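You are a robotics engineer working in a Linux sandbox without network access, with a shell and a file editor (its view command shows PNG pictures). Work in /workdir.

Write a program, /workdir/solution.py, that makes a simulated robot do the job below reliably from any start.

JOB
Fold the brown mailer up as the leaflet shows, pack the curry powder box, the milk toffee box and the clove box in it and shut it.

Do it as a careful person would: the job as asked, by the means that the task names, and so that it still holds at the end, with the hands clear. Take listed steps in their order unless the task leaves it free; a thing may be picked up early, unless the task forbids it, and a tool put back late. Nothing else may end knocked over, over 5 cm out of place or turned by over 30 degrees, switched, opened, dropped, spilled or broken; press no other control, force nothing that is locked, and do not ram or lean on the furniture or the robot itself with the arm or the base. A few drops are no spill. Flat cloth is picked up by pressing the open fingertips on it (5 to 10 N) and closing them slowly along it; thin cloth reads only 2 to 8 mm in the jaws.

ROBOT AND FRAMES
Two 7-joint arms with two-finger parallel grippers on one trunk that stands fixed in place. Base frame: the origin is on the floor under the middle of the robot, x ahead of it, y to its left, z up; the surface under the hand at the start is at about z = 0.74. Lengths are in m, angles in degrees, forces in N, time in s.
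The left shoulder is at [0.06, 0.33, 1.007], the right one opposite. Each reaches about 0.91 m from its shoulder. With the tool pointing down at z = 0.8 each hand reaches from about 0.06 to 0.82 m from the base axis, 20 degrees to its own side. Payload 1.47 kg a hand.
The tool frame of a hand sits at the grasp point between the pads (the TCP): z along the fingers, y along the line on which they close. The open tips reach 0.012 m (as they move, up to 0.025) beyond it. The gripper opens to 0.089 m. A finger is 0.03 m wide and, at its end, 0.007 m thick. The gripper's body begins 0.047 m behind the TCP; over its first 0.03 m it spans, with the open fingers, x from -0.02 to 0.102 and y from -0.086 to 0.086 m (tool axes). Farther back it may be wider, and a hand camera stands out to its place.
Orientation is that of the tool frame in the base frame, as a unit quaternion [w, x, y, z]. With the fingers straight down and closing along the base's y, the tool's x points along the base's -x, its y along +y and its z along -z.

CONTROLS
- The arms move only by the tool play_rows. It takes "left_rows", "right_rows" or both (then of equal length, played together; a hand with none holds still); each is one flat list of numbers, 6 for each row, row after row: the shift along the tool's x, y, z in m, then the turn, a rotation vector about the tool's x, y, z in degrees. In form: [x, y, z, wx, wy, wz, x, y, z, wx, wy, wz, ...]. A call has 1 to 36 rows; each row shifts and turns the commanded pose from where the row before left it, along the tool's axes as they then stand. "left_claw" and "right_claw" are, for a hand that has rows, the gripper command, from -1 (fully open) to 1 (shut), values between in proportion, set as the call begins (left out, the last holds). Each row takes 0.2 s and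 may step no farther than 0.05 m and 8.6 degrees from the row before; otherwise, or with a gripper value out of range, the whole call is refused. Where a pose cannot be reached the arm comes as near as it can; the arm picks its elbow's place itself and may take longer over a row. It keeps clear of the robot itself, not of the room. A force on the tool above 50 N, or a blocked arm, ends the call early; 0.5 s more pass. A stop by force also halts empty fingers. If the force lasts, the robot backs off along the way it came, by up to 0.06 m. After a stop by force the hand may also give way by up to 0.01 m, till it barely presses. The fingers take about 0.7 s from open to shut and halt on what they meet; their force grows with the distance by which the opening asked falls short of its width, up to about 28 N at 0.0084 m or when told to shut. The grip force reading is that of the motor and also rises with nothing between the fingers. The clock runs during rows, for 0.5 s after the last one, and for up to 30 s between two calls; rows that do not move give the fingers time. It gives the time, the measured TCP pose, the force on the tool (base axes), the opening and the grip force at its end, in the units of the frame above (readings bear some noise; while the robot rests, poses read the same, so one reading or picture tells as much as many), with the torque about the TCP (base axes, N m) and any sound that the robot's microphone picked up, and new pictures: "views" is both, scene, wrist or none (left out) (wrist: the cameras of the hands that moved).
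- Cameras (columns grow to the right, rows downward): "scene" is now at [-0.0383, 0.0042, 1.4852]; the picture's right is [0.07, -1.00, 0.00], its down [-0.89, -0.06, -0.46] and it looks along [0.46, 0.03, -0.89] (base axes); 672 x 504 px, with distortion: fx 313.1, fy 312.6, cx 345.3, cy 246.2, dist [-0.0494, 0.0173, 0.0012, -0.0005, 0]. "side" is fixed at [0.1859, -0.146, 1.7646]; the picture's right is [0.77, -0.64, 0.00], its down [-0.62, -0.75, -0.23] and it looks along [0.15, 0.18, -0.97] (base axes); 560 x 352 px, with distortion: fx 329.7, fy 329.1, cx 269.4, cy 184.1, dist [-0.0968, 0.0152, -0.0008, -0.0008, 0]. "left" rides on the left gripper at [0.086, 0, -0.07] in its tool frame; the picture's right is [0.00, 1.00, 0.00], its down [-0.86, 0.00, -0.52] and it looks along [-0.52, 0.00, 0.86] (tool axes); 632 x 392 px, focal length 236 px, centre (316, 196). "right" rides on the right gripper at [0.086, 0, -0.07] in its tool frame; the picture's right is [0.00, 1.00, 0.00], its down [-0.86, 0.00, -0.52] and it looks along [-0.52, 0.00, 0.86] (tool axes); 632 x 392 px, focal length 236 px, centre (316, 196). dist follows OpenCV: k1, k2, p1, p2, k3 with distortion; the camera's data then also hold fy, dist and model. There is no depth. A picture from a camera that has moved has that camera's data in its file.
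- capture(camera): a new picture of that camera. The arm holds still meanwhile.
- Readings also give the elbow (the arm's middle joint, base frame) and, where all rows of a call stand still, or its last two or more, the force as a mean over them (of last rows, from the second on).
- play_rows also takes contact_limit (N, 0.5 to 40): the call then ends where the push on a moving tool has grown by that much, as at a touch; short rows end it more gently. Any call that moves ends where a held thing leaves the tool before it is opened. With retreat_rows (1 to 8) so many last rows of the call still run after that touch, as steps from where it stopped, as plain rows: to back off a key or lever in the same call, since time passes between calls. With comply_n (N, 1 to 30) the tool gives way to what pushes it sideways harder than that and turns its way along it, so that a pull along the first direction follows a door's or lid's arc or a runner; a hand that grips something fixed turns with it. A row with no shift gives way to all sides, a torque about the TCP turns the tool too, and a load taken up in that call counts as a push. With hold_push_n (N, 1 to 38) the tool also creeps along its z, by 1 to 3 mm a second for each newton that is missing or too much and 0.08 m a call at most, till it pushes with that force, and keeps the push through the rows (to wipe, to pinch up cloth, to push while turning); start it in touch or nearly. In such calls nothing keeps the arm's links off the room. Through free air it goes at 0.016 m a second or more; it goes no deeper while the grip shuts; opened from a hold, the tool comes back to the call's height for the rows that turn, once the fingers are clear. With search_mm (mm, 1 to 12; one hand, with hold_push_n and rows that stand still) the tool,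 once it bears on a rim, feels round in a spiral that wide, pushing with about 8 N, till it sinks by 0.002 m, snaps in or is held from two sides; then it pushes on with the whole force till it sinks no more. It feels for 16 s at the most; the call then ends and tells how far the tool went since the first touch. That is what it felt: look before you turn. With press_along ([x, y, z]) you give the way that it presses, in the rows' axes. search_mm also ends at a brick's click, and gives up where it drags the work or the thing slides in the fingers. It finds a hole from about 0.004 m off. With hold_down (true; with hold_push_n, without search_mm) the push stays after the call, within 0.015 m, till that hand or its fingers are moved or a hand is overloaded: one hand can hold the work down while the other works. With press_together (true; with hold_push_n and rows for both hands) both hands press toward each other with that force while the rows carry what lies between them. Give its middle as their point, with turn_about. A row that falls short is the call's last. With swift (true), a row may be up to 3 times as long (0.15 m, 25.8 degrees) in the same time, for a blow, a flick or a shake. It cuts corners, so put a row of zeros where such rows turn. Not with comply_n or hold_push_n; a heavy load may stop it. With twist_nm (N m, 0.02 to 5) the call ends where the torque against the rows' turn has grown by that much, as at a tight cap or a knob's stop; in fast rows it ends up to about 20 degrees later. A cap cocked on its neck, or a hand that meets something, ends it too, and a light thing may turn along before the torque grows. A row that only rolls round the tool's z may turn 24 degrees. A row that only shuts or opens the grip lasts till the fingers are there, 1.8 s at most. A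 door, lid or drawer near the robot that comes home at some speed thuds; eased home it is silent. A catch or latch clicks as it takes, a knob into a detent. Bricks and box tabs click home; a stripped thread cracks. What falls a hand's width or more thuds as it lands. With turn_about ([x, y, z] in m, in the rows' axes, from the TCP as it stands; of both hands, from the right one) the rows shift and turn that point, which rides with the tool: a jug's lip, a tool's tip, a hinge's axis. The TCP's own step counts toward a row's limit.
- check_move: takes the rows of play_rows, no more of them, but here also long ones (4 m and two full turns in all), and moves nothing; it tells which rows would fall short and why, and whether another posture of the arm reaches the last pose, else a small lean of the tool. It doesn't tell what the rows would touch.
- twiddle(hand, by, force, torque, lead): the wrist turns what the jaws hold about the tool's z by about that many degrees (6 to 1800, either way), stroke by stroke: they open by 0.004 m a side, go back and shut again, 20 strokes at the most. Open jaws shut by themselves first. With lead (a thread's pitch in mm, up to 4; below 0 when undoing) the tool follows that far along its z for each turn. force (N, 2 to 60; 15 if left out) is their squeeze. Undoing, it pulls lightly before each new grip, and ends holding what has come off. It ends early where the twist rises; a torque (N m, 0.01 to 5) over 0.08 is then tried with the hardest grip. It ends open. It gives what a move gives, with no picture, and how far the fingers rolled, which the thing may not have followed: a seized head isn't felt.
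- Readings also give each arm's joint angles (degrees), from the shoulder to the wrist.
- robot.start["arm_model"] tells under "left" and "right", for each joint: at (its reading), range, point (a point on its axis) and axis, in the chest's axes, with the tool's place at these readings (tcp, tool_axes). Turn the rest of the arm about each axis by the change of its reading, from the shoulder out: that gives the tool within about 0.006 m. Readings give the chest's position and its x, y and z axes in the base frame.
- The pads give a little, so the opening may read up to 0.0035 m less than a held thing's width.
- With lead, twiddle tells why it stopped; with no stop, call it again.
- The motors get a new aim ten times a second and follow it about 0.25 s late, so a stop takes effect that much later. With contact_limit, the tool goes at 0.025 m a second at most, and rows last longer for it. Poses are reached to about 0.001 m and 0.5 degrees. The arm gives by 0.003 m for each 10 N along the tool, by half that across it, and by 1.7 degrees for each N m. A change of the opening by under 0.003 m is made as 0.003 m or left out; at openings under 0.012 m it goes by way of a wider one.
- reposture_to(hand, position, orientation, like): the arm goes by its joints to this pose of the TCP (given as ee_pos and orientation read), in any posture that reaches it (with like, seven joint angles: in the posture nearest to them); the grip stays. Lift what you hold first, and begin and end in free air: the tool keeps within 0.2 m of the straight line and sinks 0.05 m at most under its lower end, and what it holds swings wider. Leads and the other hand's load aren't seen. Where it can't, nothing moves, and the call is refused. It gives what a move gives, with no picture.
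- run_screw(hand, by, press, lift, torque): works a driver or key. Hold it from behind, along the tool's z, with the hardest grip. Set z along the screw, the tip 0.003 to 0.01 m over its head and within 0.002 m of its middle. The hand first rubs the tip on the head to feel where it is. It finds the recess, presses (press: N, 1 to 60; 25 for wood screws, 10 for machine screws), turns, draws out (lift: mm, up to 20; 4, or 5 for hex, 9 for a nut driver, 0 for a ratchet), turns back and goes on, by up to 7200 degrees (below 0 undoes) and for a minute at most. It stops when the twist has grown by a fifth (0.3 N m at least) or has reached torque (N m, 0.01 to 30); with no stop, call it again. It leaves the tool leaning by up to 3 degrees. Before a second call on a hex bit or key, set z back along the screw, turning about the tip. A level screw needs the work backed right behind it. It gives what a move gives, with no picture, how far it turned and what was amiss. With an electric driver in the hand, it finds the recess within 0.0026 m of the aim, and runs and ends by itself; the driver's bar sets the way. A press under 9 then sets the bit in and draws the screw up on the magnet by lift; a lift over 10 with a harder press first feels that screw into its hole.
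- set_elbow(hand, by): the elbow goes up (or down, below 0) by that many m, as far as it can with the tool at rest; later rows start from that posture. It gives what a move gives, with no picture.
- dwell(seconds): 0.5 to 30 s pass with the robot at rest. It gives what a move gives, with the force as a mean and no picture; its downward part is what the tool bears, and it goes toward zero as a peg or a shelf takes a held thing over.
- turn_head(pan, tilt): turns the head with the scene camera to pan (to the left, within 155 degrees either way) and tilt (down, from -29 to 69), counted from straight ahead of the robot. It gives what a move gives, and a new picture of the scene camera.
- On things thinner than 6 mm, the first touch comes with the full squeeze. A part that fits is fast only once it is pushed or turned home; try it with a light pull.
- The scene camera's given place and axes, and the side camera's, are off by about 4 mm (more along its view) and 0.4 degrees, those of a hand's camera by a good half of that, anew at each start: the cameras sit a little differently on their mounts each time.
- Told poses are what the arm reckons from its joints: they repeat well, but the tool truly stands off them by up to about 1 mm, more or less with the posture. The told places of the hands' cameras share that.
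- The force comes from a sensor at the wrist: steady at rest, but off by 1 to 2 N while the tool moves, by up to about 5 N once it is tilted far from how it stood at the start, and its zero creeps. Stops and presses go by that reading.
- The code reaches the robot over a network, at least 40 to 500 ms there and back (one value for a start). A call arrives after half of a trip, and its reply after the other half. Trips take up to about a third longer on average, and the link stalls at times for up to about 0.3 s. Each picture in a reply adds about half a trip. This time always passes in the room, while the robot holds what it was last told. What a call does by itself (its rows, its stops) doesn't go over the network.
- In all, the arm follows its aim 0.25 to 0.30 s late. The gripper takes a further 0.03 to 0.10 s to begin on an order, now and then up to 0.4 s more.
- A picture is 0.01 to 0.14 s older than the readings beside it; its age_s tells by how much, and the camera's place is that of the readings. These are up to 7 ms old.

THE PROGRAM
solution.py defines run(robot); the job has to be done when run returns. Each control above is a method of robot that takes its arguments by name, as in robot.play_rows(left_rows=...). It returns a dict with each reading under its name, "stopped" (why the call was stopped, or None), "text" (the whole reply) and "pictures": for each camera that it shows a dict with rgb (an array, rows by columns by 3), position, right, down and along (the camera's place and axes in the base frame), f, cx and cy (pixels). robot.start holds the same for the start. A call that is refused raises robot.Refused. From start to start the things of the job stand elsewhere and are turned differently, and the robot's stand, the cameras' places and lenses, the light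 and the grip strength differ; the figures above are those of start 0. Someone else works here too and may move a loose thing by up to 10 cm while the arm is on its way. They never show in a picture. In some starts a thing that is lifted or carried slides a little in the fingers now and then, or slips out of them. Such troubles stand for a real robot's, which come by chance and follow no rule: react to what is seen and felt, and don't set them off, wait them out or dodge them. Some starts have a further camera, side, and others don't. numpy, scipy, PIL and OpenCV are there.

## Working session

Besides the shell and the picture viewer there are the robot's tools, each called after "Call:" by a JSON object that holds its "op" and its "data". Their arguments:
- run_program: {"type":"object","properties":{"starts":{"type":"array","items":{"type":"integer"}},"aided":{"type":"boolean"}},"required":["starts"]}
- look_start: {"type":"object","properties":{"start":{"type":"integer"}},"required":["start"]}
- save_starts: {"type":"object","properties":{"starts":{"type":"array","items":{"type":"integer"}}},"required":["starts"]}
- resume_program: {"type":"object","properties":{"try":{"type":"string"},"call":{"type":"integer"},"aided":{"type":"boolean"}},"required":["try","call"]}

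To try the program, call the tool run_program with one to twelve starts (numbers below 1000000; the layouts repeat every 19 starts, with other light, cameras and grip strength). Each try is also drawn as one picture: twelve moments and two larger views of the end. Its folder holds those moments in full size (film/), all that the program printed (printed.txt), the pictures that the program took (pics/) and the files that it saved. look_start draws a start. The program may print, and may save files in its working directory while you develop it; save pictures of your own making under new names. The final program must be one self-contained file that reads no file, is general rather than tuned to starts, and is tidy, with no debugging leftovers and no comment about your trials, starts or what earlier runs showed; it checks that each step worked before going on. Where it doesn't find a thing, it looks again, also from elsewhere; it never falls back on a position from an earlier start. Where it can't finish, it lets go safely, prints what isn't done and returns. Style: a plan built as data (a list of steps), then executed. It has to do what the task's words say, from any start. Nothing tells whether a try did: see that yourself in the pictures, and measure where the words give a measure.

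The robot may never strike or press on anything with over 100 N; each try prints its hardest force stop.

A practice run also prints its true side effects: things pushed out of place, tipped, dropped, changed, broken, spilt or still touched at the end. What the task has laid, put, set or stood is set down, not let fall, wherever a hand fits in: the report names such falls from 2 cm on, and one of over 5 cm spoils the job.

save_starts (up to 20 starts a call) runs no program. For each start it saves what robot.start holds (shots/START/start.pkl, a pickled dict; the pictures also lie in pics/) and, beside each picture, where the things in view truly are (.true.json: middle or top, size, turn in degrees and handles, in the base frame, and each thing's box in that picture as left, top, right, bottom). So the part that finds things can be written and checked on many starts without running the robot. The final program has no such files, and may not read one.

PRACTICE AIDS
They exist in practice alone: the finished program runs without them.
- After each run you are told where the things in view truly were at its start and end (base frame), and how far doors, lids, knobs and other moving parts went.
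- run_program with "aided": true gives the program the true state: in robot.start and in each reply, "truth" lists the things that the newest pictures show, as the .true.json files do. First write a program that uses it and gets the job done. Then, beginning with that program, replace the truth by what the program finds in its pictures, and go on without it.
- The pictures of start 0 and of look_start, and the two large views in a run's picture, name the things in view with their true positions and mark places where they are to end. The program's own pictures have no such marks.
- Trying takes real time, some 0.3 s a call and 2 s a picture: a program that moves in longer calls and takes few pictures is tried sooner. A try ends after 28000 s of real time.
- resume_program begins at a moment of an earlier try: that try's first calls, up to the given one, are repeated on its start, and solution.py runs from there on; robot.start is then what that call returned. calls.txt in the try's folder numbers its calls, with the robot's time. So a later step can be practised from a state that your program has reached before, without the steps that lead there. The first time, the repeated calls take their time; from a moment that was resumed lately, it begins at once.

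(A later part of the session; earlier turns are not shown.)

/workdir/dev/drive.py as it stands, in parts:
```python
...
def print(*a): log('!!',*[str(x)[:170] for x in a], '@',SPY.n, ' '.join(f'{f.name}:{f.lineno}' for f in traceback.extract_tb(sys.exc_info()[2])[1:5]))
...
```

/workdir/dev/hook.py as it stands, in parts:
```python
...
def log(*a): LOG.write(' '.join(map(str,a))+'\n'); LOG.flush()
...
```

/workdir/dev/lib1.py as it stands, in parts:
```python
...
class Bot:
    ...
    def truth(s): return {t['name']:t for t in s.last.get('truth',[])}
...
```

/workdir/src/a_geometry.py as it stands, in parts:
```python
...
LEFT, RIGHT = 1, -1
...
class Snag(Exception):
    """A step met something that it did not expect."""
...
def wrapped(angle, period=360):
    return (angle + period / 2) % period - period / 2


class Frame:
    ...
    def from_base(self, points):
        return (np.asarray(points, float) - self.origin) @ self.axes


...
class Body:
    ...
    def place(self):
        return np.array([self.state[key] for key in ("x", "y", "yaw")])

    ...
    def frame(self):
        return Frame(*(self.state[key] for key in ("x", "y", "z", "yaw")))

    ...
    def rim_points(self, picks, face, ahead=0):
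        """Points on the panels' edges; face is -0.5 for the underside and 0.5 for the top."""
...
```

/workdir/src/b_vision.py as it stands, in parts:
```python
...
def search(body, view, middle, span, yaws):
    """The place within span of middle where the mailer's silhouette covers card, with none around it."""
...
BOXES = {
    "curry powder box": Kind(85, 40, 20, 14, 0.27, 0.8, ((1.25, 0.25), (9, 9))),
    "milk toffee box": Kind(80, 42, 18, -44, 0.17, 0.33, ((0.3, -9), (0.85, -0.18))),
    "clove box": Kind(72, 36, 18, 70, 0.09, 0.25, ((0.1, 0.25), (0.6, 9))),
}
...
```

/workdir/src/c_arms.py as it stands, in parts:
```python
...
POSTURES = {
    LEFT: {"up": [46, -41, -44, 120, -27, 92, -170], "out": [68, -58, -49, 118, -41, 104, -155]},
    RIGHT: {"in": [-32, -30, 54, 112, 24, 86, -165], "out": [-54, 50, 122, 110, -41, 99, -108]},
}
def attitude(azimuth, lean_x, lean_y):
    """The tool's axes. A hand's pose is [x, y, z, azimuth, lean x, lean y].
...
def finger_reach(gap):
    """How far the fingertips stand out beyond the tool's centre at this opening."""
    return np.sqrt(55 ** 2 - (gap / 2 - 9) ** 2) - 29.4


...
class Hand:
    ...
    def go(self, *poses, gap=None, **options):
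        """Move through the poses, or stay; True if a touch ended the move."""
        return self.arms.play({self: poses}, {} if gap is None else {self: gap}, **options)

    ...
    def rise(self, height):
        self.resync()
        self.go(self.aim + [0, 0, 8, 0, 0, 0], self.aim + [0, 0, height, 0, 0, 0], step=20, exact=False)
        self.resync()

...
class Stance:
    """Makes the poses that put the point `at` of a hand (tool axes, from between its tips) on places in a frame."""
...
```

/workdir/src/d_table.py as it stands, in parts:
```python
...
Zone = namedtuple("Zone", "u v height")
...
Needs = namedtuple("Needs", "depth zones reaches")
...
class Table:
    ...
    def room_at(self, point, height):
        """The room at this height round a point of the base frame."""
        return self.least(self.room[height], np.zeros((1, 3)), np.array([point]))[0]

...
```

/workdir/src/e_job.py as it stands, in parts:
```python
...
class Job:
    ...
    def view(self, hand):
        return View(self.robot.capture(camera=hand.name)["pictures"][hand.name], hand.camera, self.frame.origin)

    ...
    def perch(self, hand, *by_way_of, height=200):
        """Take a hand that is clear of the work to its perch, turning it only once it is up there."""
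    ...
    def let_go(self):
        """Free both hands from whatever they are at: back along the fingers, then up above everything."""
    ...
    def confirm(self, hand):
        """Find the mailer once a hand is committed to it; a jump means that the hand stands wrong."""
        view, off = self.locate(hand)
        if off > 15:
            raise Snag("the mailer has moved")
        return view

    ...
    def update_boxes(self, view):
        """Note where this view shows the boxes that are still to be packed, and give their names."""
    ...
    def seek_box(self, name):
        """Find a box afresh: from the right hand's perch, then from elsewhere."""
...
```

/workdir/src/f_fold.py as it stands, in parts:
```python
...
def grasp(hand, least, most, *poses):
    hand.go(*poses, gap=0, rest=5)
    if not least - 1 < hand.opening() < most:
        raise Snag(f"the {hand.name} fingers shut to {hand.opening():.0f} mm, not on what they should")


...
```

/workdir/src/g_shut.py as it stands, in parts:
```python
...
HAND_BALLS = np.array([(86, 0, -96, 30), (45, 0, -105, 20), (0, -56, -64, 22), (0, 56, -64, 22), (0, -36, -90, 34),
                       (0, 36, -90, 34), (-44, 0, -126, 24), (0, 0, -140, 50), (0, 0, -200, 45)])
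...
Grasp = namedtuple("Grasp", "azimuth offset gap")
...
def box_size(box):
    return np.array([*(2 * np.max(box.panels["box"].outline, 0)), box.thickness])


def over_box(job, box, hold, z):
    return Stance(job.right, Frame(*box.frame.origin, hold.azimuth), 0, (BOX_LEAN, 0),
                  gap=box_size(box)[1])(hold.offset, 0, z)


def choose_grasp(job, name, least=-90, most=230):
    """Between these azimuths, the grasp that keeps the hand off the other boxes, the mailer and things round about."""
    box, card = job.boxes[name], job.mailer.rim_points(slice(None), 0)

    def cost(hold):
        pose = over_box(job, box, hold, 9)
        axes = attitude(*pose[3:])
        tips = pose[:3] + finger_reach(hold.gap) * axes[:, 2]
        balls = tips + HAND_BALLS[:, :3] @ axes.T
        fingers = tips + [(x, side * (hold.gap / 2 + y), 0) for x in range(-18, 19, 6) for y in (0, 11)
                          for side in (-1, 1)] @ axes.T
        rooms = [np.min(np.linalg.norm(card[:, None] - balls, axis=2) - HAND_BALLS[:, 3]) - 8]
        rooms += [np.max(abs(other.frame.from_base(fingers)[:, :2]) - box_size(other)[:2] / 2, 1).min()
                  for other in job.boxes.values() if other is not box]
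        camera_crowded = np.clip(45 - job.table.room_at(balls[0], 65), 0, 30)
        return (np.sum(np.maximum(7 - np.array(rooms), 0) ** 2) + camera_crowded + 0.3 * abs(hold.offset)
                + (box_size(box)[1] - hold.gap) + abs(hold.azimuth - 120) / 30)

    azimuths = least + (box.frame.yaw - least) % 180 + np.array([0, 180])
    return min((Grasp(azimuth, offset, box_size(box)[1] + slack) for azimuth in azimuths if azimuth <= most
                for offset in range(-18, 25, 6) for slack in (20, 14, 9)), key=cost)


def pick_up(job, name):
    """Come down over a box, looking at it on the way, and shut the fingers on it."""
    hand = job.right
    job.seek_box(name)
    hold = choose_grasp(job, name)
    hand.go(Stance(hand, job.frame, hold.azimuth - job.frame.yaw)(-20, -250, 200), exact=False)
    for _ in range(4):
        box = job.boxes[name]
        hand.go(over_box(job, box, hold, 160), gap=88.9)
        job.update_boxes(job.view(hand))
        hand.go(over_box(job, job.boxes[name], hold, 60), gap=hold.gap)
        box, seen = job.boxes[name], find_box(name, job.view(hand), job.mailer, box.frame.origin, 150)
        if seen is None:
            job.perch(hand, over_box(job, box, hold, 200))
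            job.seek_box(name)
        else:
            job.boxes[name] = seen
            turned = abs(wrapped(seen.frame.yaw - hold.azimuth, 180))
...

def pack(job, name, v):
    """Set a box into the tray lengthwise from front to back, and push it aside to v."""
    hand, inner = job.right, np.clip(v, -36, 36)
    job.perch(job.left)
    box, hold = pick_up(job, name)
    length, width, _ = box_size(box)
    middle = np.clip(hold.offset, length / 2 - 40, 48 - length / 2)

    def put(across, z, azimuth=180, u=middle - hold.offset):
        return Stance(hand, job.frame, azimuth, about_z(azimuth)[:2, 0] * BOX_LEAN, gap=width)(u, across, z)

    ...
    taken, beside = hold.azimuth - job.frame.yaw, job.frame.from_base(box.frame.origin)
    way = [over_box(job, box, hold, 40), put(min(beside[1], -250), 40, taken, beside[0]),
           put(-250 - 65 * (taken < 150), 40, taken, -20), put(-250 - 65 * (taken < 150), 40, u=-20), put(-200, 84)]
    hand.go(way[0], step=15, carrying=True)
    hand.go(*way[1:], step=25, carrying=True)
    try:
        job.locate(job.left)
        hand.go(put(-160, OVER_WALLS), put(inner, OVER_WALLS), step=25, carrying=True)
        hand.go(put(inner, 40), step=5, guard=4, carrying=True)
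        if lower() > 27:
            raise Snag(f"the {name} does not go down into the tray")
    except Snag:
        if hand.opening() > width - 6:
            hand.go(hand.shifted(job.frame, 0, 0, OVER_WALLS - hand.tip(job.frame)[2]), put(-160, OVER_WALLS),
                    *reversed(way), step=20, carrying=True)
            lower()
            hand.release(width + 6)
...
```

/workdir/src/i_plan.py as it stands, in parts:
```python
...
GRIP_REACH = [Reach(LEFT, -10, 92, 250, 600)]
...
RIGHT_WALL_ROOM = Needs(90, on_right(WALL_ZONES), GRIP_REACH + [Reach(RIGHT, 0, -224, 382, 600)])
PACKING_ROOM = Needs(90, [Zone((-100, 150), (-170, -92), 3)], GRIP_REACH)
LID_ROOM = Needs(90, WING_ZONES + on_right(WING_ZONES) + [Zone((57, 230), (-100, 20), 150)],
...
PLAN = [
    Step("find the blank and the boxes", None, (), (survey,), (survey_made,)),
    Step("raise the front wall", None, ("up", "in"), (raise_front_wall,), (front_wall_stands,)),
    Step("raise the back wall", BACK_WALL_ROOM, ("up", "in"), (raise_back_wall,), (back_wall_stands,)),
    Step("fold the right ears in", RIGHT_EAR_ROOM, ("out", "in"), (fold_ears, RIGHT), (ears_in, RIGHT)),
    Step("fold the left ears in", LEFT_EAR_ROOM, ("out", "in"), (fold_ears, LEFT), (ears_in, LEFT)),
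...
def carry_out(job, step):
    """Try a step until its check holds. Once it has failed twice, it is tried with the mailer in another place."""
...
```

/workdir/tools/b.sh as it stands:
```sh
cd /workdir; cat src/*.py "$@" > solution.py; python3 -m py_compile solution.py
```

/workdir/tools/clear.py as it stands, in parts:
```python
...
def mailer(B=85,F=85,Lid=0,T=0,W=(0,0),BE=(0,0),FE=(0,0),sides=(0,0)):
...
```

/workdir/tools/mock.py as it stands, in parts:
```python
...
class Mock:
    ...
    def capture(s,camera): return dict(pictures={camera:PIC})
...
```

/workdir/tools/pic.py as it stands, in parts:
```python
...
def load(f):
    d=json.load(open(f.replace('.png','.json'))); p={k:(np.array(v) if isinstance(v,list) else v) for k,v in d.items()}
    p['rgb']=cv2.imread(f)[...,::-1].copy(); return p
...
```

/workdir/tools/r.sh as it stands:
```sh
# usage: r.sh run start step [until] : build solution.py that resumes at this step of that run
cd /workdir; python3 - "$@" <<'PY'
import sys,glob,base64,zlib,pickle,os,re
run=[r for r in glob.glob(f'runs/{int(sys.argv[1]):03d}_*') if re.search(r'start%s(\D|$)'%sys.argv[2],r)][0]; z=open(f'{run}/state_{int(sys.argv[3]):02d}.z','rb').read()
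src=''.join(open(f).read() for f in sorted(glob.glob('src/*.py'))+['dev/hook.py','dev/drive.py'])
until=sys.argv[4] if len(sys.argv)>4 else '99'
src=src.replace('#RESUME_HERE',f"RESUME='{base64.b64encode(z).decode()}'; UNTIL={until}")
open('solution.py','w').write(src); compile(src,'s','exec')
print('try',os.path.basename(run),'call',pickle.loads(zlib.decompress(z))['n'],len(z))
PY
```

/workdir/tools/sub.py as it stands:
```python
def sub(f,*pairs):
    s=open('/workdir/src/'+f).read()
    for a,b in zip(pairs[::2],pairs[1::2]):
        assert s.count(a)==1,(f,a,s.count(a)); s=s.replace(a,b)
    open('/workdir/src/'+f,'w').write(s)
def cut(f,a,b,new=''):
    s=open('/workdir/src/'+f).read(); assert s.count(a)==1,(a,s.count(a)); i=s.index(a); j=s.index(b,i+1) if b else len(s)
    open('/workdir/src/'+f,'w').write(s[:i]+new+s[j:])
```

```bash
cd /workdir; python3 - <<'EOF'
exec(open('tools/sub.py').read())
cut('g_shut.py','def choose_grasp(','def pack(job','''def choose_grasp(job, name, least=-90, most=230):
    """Between these azimuths, the grasp that keeps the hand off the other boxes, the mailer and things round about."""
    box, card = job.boxes[name], job.mailer.rim_points(slice(None), 0)

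    def rooms(hold):
        """The room between the camera and fixed things, the hand and the mailer, and the fingers and each other box."""
        pose = over_box(job, box, hold, 9)
        axes = attitude(*pose[3:])
        tips = pose[:3] + finger_reach(hold.gap) * axes[:, 2]
        balls = tips + HAND_BALLS[:, :3] @ axes.T
        fingers = tips + [(x, side * (hold.gap / 2 + y), 0) for x in range(-18, 19, 6) for y in (0, 11)
                          for side in (-1, 1)] @ axes.T
        return (job.table.room_at(balls[0], 65) - HAND_BALLS[0, 3],
                np.min(np.linalg.norm(card[:, None] - balls, axis=2) - HAND_BALLS[:, 3]),
                [np.max(abs(other.frame.from_base(fingers)[:, :2]) - box_size(other)[:2] / 2, 1).min()
                 for other in job.boxes.values() if other is not box])

    def cost(hold):
        to_things, to_mailer, to_boxes = rooms(hold)
        return (np.clip(15 - to_things, 0, 30) + max(15 - to_mailer, 0) ** 2
                + sum(max(7 - room, 0) ** 2 for room in to_boxes)
                + 0.3 * abs(hold.offset) + (box_size(box)[1] - hold.gap) + abs(hold.azimuth - 120) / 30)

    azimuths = least + (box.frame.yaw - least) % 180 + np.array([0, 180])
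    best = min((Grasp(azimuth, offset, box_size(box)[1] + slack) for azimuth in azimuths if azimuth <= most
                for offset in range(-18, 25, 6) for slack in (20, 14, 9)), key=cost)
    if rooms(best)[1] < 0:
        raise Snag(f"the {name} lies too near the mailer")
    return best


def pick_up(job, name):
    """Come down over a box, looking at it on the way, shut the fingers on it and see that they have its middle."""
    hand = job.right
    job.seek_box(name)
    hold = choose_grasp(job, name)
    beside, u = Stance(hand, job.frame, hold.azimuth - job.frame.yaw), job.frame.from_base(job.boxes[name].frame.origin)[0]
    hand.go(beside(-20, -250, 200), beside(u, -250, 200), exact=False)
    for _ in range(4):
        box = job.boxes[name]
        hand.go(over_box(job, box, hold, 160), gap=88.9)
        job.update_boxes(job.view(hand))
        hand.go(over_box(job, job.boxes[name], hold, 60), gap=hold.gap)
        box, seen = job.boxes[name], find_box(name, job.view(hand), job.mailer, box.frame.origin, 150)
        if seen is None:
            job.perch(hand, over_box(job, box, hold, 200))
            job.seek_box(name)
        else:
            job.boxes[name] = seen
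            turned = abs(wrapped(seen.frame.yaw - hold.azimuth, 180))
            if np.linalg.norm(seen.place[:2] - box.place[:2]) < 5 and turned < 20:
                break
        hold = choose_grasp(job, name)
    else:
        raise Snag(f"the {name} does not stay in sight")
    box, hold = seen, choose_grasp(job, name, hold.azimuth - 90, hold.azimuth + 90)
    hand.go(over_box(job, box, hold, 36), gap=hold.gap, step=15, rest=1)
    hand.go(over_box(job, box, hold, 9), step=5, guard=4)
    grasp(hand, box_size(box)[1] - 4, box_size(box)[1] + 3)
    held = find_box(name, job.view(hand), job.mailer, box.frame.origin, 80)
    if held is None or np.linalg.norm(held.place[:2] - box.place[:2]) > 8:
        raise Snag(f"the {name} is not in the middle of the fingers")
    return box, hold


''')
sub('g_shut.py','''        hand.go(put(inner, 40), step=5''','''        job.confirm(job.left)
        hand.go(put(inner, 40), step=5''')
sub('i_plan.py','PACKING_ROOM = Needs(90, [Zone((-100, 150), (-170, -92), 3)], GRIP_REACH)','PACKING_ROOM = Needs(90, [Zone((-100, 150), (-170, 92), 3)], GRIP_REACH)')
EOF
cat > dev/boxlog.py <<'EOF'

_find=find_box
def find_box(name,view,mailer,middle,span):
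    b=_find(name,view,mailer,middle,span)
    if span==80:
        t=SPY.truth.get(name); log('   HELD',name,b and b.place[:2]-middle[:2],'err',t and b and np.array([*(b.place[:2]-1000*np.array(t['centre'][:2])),wrapped(b.place[2]-t['yaw'],180)]))
    return b
EOF
python3 - <<'EOF'
import glob,pickle,numpy as np,re
# how far did the second look differ from the first in earlier runs?
for r in ['069','067']:
    d=[]
    for f in glob.glob(f'/workdir/runs/{r}_*/log.txt'):
        g=[(m[1],np.array(m[2].split(),float)) for m in (re.search(r'GRASP (\w+).*?\] \[(.*?)\]',l) for l in open(f)) if m]
        d+=[np.linalg.norm(a[1][:2]-b[1][:2]) for a,b in zip(g,g[1:]) if a[0]==b[0]]
    print(r,np.round(sorted(d),1))
EOF
cp tools/r.sh tools/r2.sh; sed -i "s#'dev/drive.py'\]#'dev/drive.py','dev/boxlog.py']#" tools/r2.sh; sh tools/r2.sh 76 193 7 10
```

```text
069 [  0.2   0.3   0.5   0.5   0.7   0.8   0.8   1.    1.    1.1   1.1   1.1
   1.1   1.1   1.2   1.2   1.3   1.3   1.5   1.5   1.6   1.6   1.6   1.7
   1.7   1.7   1.7   1.7   1.8   1.8   1.9   2.    2.1   2.2   2.3   2.3
   2.4   2.4   2.6   2.6   2.6   2.9  32.5  73.2 120.3]
067 [  0.2   0.3   0.4   0.4   0.4   0.5   0.6   0.6   0.7   0.7   0.7   0.8
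   0.8   0.9   1.1   1.1   1.2   1.2   1.2   1.3   1.3   1.4   1.4   1.4
   1.4   1.5   1.6   1.6   1.7   1.8   1.9   3.9   4.1  46.8  51.1  75.3
  77.9 132.2]
try 076_start193 call 387 3077
```

Call:
{"op": "resume_program", "data": {"try": "076_start193", "call": 387, "aided": true}}

```text
start 193: the program ran to its end; ended at 1155 s after 224 calls; force stops 0; side effects: none; picture: runs/077_start193/film.png
truly, at the start (base frame, m): brown mailer middle [0.341, 0.214, 0.741], turned -70.0 degrees; curry powder box middle [0.281, -0.033, 0.75], turned -108.0 degrees; brown mailer inside top [0.345, 0.215, 0.743], turned -70.0 degrees; milk toffee box middle [0.473, -0.087, 0.749], turned 85.0 degrees; clove box middle [0.355, -0.174, 0.749], turned 33.0 degrees; leaflet middle [0.758, 0.219, 0.873], turned -86.0 degrees; brown mailer tuck flap middle [0.58, 0.3, 0.741], turned to -0.0 degrees (shut 90.0, open 0.0); brown mailer lid middle [0.503, 0.273, 0.741], turned to -0.0 degrees (shut 90.0, open 0.0); brown mailer right lid wing middle [0.54, 0.172, 0.741], turned to 0.0 degrees (shut 90.0, open 0.0); brown mailer left lid wing middle [0.468, 0.373, 0.741], turned to 0.0 degrees (shut 90.0, open 0.0); press spindle middle [0.495, 0.505, 0.789], turned 0.0 degrees; brown mailer back wall middle [0.423, 0.244, 0.741], turned to -0.0 degrees (shut 90.0, open 0.0); spindle holder middle [0.495, 0.505, 0.766], turned -90.0 degrees; brown mailer right back ear middle [0.462, 0.133, 0.741], turned to 0.0 degrees (shut 90.0, open 0.0); brown mailer left back ear middle [0.382, 0.354, 0.741], turned to 0.0 degrees (shut 90.0, open 0.0); brown mailer right inner wall middle [0.407, 0.032, 0.741], turned to 0.0 degrees (shut 90.0, open 0.0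)
truly, at the end (base frame, m): brown mailer middle [0.363, 0.176, 0.741], turned -90.0 degrees; curry powder box middle [0.282, -0.09, 0.75], turned -103.0 degrees; brown mailer inside top [0.367, 0.176, 0.743], turned -90.0 degrees; milk toffee box middle [0.473, -0.087, 0.749], turned 85.0 degrees; clove box middle [0.355, -0.174, 0.749], turned 33.0 degrees; brown mailer right lid wing middle [0.42, 0.069, 0.858], turned to 0.0 degrees (shut 90.0, open 0.0); brown mailer tuck flap middle [0.419, 0.176, 0.939], turned to 0.9 degrees (shut 90.0, open 0.0); brown mailer right wall top middle [0.363, 0.083, 0.803], turned to 81.7 degrees (shut 90.0, open 0.0); brown mailer lid middle [0.42, 0.176, 0.857], turned to 0.8 degrees (shut 90.0, open 0.0); brown mailer right outer wall middle [0.363, 0.08, 0.772], turned to 89.6 degrees (shut 90.0, open 0.0); brown mailer right inner wall middle [0.363, 0.087, 0.773], turned to 97.6 degrees (shut 90.0, open 0.0); brown mailer right front ear middle [0.331, 0.083, 0.771], turned to 89.5 degrees (shut 90.0, open 0.0); brown mailer left lid wing middle [0.42, 0.283, 0.858], turned to -0.0 degrees (shut 90.0, open 0.0); brown mailer right back ear middle [0.395, 0.083, 0.771], turned to 89.5 degrees (shut 90.0, open 0.0); brown mailer front wall middle [0.306, 0.176, 0.772], turned to 89.4 degrees (shut 90.0, open 0.0); brown mailer left wall top middle [0.363, 0.268, 0.803], turned to 86.5 degrees (shut 90.0, open 0.0)
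truly, parts that move: brown mailer tuck flap turns from 90 (shut) to 0 (open) degrees: -0 at the start, -0 to 4.5 on the way, 0.9 at the end; brown mailer lid turns from 90 (shut) to 0 (open) degrees: -0 at the start, -0 to 14.1 on the way, 0.8 at the end; brown mailer right lid wing turns from 90 (shut) to 0 (open) degrees: 0 at the start, 0 to 0.1 on the way, 0 at the end; brown mailer left lid wing turns from 90 (shut) to 0 (open) degrees: 0 at the start, 0 to 0 on the way, -0 at the end; brown mailer back wall turns from 90 (shut) to 0 (open) degrees: -0 at the start, -0 to 146 on the way, 89.3 at the end; brown mailer right back ear turns from 90 (shut) to 0 (open) degrees: 0 at the start, -21.8 to 130.6 on the way, 89.5 at the end; brown mailer left back ear turns from 90 (shut) to 0 (open) degrees: 0 at the start, -21.8 to 133.2 on the way, 89.5 at the end; brown mailer right inner wall turns from 90 (shut) to 0 (open) degrees: 0 at the start, 0 to 109 on the way, 97.6 at the end
```

```bash
cd /workdir; grep -E "==|!!|HELD|GRASP|>> [0-9]+ l|PLACE" runs/077_start193/log.txt | cut -c1-125
```

```text
== 7 pack the curry powder box n 387 t 843
   PLACE [370.8 186.2   3.9] -> [394.8 202.2   0. ] crowding [0.] [0.] depth [201.]
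   >> 394 l [371.6 187.    4. ] err [1.  0.4 0.2] sup 0.93 [0.2 0.3 0.2] B=89 F=89 lBE=90 lFE=90 lI=94 lO=90 lTop=86
   >> 402 l [395.3 202.8   0.2] err [1.  0.7 0.2] sup 0.94 [0.2 0.4 0.2] B=89 F=89 lBE=90 lFE=90 lI=93 lO=90 lTop=86
   GRASP curry powder box [73.1  0.  60. ] [278.7 -33.6  73.1] err [-1.3 -0.6  0.1]
   GRASP curry powder box [72.9  0.  60. ] [279.1 -33.5  72.9] err [-0.9 -0.5 -0.1]
   HELD curry powder box None err None
!! pack the curry powder box: the curry powder box is not in the middle of the fingers @ 420 pack:1398 pick_up:1390
   PLACE [394.5 201.6  -0.2] -> None crowding [0.] [0.] depth [200.7]
   GRASP curry powder box [73.3  0.  60. ] [277.9 -32.9  73.3] err [-1.1 -0.9  0.3]
   GRASP curry powder box [73.5  0.  60. ] [278.7 -45.9  73.5] err [-1.3  7.1 -1.5]
   GRASP curry powder box [77.8  0.  60. ] [281.  -90.9  77.8] err [-1.  -0.9 -0.2]
   HELD curry powder box None err None
!! pack the curry powder box: the curry powder box is not in the middle of the fingers @ 460 pack:1398 pick_up:1390
   PLACE [394.3 201.4   0.1] -> [394.3 153.4   0. ] crowding [0.] [0.] depth [200.6]
   >> 484 l [395.2 202.4   0.2] err [0.9 0.4 0.2] sup 0.93 [0.2 0.4 0.2] B=89 F=89 lBE=90 lFE=90 lI=93 lO=90 lTop=86
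   >> 492 l [394.2 154.    0. ] err [ 1.   0.2 -0. ] sup 0.96 [0.2 0.4 0.2] B=89 F=89 lBE=90 lFE=90 lI=93 lO=90 lTop=86
   GRASP curry powder box [79.1  0.  60. ] [280.9 -91.4  79.1] err [-1.1 -0.4  1.1]
   GRASP curry powder box [77.6  0.  60. ] [281.3 -90.8  77.6] err [-0.7  0.2 -0.4]
   HELD curry powder box None err None
!! pack the curry powder box: the curry powder box is not in the middle of the fingers @ 504 pack:1398 pick_up:1390
   PLACE [393.8 152.6  -0.2] -> [425.8 168.6   0. ] crowding [0.] [0.] depth [232.1]
   >> 526 l [394.1 154.    0.3] err [0.8 0.2 0.2] sup 0.95 [0.2 0.4 0.2] B=89 F=89 lBE=90 lFE=90 lI=93 lO=90 lTop=86
   >> 534 l [426.6 168.8   0.2] err [0.9 0.8 0.2] sup 0.94 [0.2 0.4 0.2] B=89 F=89 lBE=90 lFE=90 lI=93 lO=90 lTop=86
   GRASP curry powder box [77.9  0.  60. ] [281.8 -90.9  77.9] err [-1.2 -0.9 -0.1]
   GRASP curry powder box [77.8  0.  60. ] [282.5 -90.7  77.8] err [-0.5 -0.7 -0.2]
   HELD curry powder box None err None
!! pack the curry powder box: the curry powder box is not in the middle of the fingers @ 552 pack:1398 pick_up:1390
   PLACE [426.4 167.5   0.1] -> [362.4 175.5   0. ] crowding [0.] [0.] depth [168.7]
   >> 574 l [426.4 168.4   0.3] err [0.7 0.4 0.4] sup 0.94 [0.2 0.5 0.2] B=89 F=89 lBE=90 lFE=90 lI=93 lO=90 lTop=86
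   >> 582 l [363.8 175.9   0.1] err [ 1.1 -0.1  0.2] sup 0.95 [0.2 0.4 0.2] B=89 F=89 lBE=90 lFE=90 lI=93 lO=90 lTop=86
   GRASP curry powder box [77.5  0.  60. ] [282.5 -90.2  77.5] err [-0.5 -0.2 -0.5]
   GRASP curry powder box [77.6  0.  60. ] [282.1 -90.4  77.6] err [-0.9 -0.4 -0.4]
   HELD curry powder box None err None
!! pack the curry powder box: the curry powder box is not in the middle of the fingers @ 594 pack:1398 pick_up:1390
== GAVE UP F=89 lTop=86 rBE=90 rFE=90 rI=98 rO=90 rTop=82
```

```bash
cd /workdir; grep -n "def shows" -A8 src/b_vision.py | cut -c1-150; grep -n "def box_colours" -A10 src/b_vision.py | cut -c1-150; grep -n "^BOXES\|^Kind\|BoxKind" -A4 src/*.py | cut -c1-170 | head -12; python3 - <<'EOF'
import glob,json,numpy as np
from PIL import Image
fs=[f for f in sorted(glob.glob('/workdir/runs/077_start193/pics/*_right.json')) if json.load(open(f))['position'][2]<0.83]
print([f[-14:] for f in fs]); Image.open(fs[0][:-4]+'png').convert('RGB').resize((474,294)).save('/tmp/m.png')
EOF
```

```text
73:    def shows(self, body):
74-        pixels = self.project(np.concatenate(list(body.corners().values())))
75-        return np.all((pixels > 0) & (pixels < self.shape[::-1]))
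76-
77-    def silhouette(self, body, leave_out=()):
78-        mask = np.zeros(self.shape, np.float32)
79-        for name, corners in body.corners().items():
80-            if name not in leave_out:
81-                pixels = np.clip(self.project(corners), -4000, 4000)
197:def box_colours(name, view, mailer):
198-    """Two maps of a box's colour: its full pixels with all the pale ones that join them, and with the nearest only."""
199-    kind = BOXES[name]
200-    along = view.warmth * cos(kind.hue) + view.green * sin(kind.hue)
201-    across = view.green * cos(kind.hue) - view.warmth * sin(kind.hue)
202-    alike = (abs(across) < 0.07 + 0.14 * along) & (view.light > -1.6)
203-    full = ndimage.binary_opening(alike & (along > kind.full), np.ones((2, 2)))
204-    pale = alike & (along > kind.pale) & (cv2.dilate(view.silhouette(mailer), np.ones((5, 5))) == 0)
205-    return [ndimage.binary_dilation(full, iterations=reach, mask=pale) for reach in (0, 2)]
206-
207-
src/b_vision.py:189:Kind = namedtuple("Kind", "length width height hue pale full shaded")
src/b_vision.py:190:BOXES = {
src/b_vision.py-191-    "curry powder box": Kind(85, 40, 20, 14, 0.27, 0.8, ((1.25, 0.25), (9, 9))),
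src/b_vision.py-192-    "milk toffee box": Kind(80, 42, 18, -44, 0.17, 0.33, ((0.3, -9), (0.85, -0.18))),
src/b_vision.py-193-    "clove box": Kind(72, 36, 18, 70, 0.09, 0.25, ((0.1, 0.25), (0.6, 9))),
src/b_vision.py-194-}
['473_right.json', '514_right.json', '560_right.json', '609_right.json', '652_right.json']
```

View /tmp/m.png

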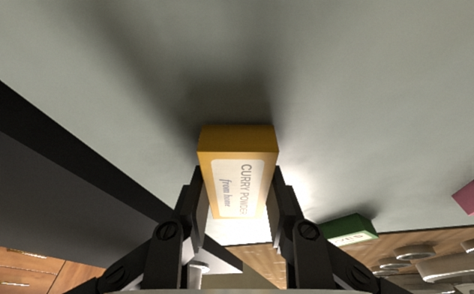

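```bash
cd /workdir; python3 - <<'EOF'
exec(open('tools/sub.py').read())
sub('g_shut.py','''    held = find_box(name, job.view(hand), job.mailer, box.frame.origin, 80)
    if held is None or np.linalg.norm(held.place[:2] - box.place[:2]) > 8:
        raise Snag(f"the {name} is not in the middle of the fingers")
''','''    #HELDCHECK
''')
EOF
cat > dev/e19.py <<'EOF'

import pickle
def run(robot):
    job=Job(robot); carry_out(job,PLAN[0]); h=job.right; h.posture=POSTURES[RIGHT]["out"]; out=[]
    for name in BOXES:
        try:
            box,hold=pick_up(job,name)
            for d in (0,-22,22):
                if d:
                    h.go(gap=hold.gap,rest=2); h.go(over_box(job,box,hold._replace(offset=d),9),step=5); h.go(gap=0,rest=4)
                r=robot.capture(camera="right")
                out.append(dict(name=name,pic=r["pictures"]["right"],truth={t["name"]:t for t in r["truth"]}.get(name),cam=h.camera.__dict__,origin=job.frame.origin,box=box.frame.origin,hold=tuple(hold._replace(offset=d or hold.offset))))
            h.go(gap=hold.gap,rest=2); h.rise(150); job.perch(h)
        except Snag as e: print(e); job.let_go()
    pickle.dump(out,open("held.pkl","wb"))
EOF
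sh tools/b.sh dev/e19.py; sed -n '/^class View/,/def shows/p' src/b_vision.py | cut -c1-160
```

```text
class View:
    """One picture. Its colours are logarithms, taken relative to the table's colour."""

    def __init__(self, picture, camera, around):
        self.camera, self.lens = camera, picture
        self.place = 1000 * np.array(picture["position"], float)
        self.axes = np.array([picture[key] for key in ("right", "down", "along")], float)
        rgb = picture["rgb"].astype(np.float32)
        self.shape = rgb.shape[:2]
        red, green, blue = np.moveaxis(np.log(cv2.GaussianBlur(rgb, (0, 0), 0.9) + 4), 2, 0)
        colours = np.array([red - blue, green - (red + blue) / 2, (red + green + blue) / 3])
        camera.table = self.table_colour(colours, around)
        self.warmth, self.green, self.light = colours - camera.table[:, None, None]
        self.balanced = cv2.GaussianBlur(rgb, (0, 0), 0.6) + 4
        self.balanced /= np.exp([camera.table[0] / 2, camera.table[1], -camera.table[0] / 2])
        self.lit = ramp(self.light, -1.35, -1.1)
        self.card = (ramp(self.warmth, 0.18, 0.36) * ramp(self.warmth, 0.95, 0.75)
                     * ramp(abs(self.green), 0.14, 0.08) * self.lit)

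    def table_colour(self, colours, around):
        spots = level_grid(around + [100, 0, 0], 280, 6).reshape(-1, 3)
        found = np.array([sample(plane, self.project(spots), np.nan) for plane in colours]).T
        found = found[np.isfinite(found[:, 0])]
        colour = self.camera.table
        if len(found) > 100:
            found = found[found[:, 2] > np.median(found[:, 2]) - 0.4]
            colour = np.percentile(found[:, :2], 20, 0) if colour is None else colour
            for width in (0.12, 0.08, 0.05):
                alike = found[abs(found[:, 0] - colour[0]) < width]
                colour = np.median(alike, 0) if len(alike) > 100 else colour
        if colour is None or len(colour) < 3:
            raise Snag("no table is in view")
        return colour

    def project(self, points, mount=None):
        mount = self.camera.mount if mount is None else mount
        turn = Rotation.from_rotvec(mount[3:], degrees=True).as_matrix()
        local = ((points - self.place) @ self.axes.T - mount[:3]) @ turn
        depth = np.maximum(local[..., 2], 5)
        x, y = local[..., 0] / depth, local[..., 1] / depth
        if self.lens.get("dist") is not None:
            k1, k2, p1, p2, k3 = self.lens["dist"]
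            r2 = np.minimum(x * x + y * y, 3)
            gain = 1 + r2 * (k1 + r2 * (k2 + r2 * k3))
            x, y = (x * gain + 2 * p1 * x * y + p2 * (r2 + 2 * x * x),
                    y * gain + 2 * p2 * x * y + p1 * (r2 + 2 * y * y))
        return np.stack([self.lens["f"] * x + self.lens["cx"],
                         self.lens.get("fy", self.lens["f"]) * y + self.lens["cy"]], -1)

    def shows(self, body):
```

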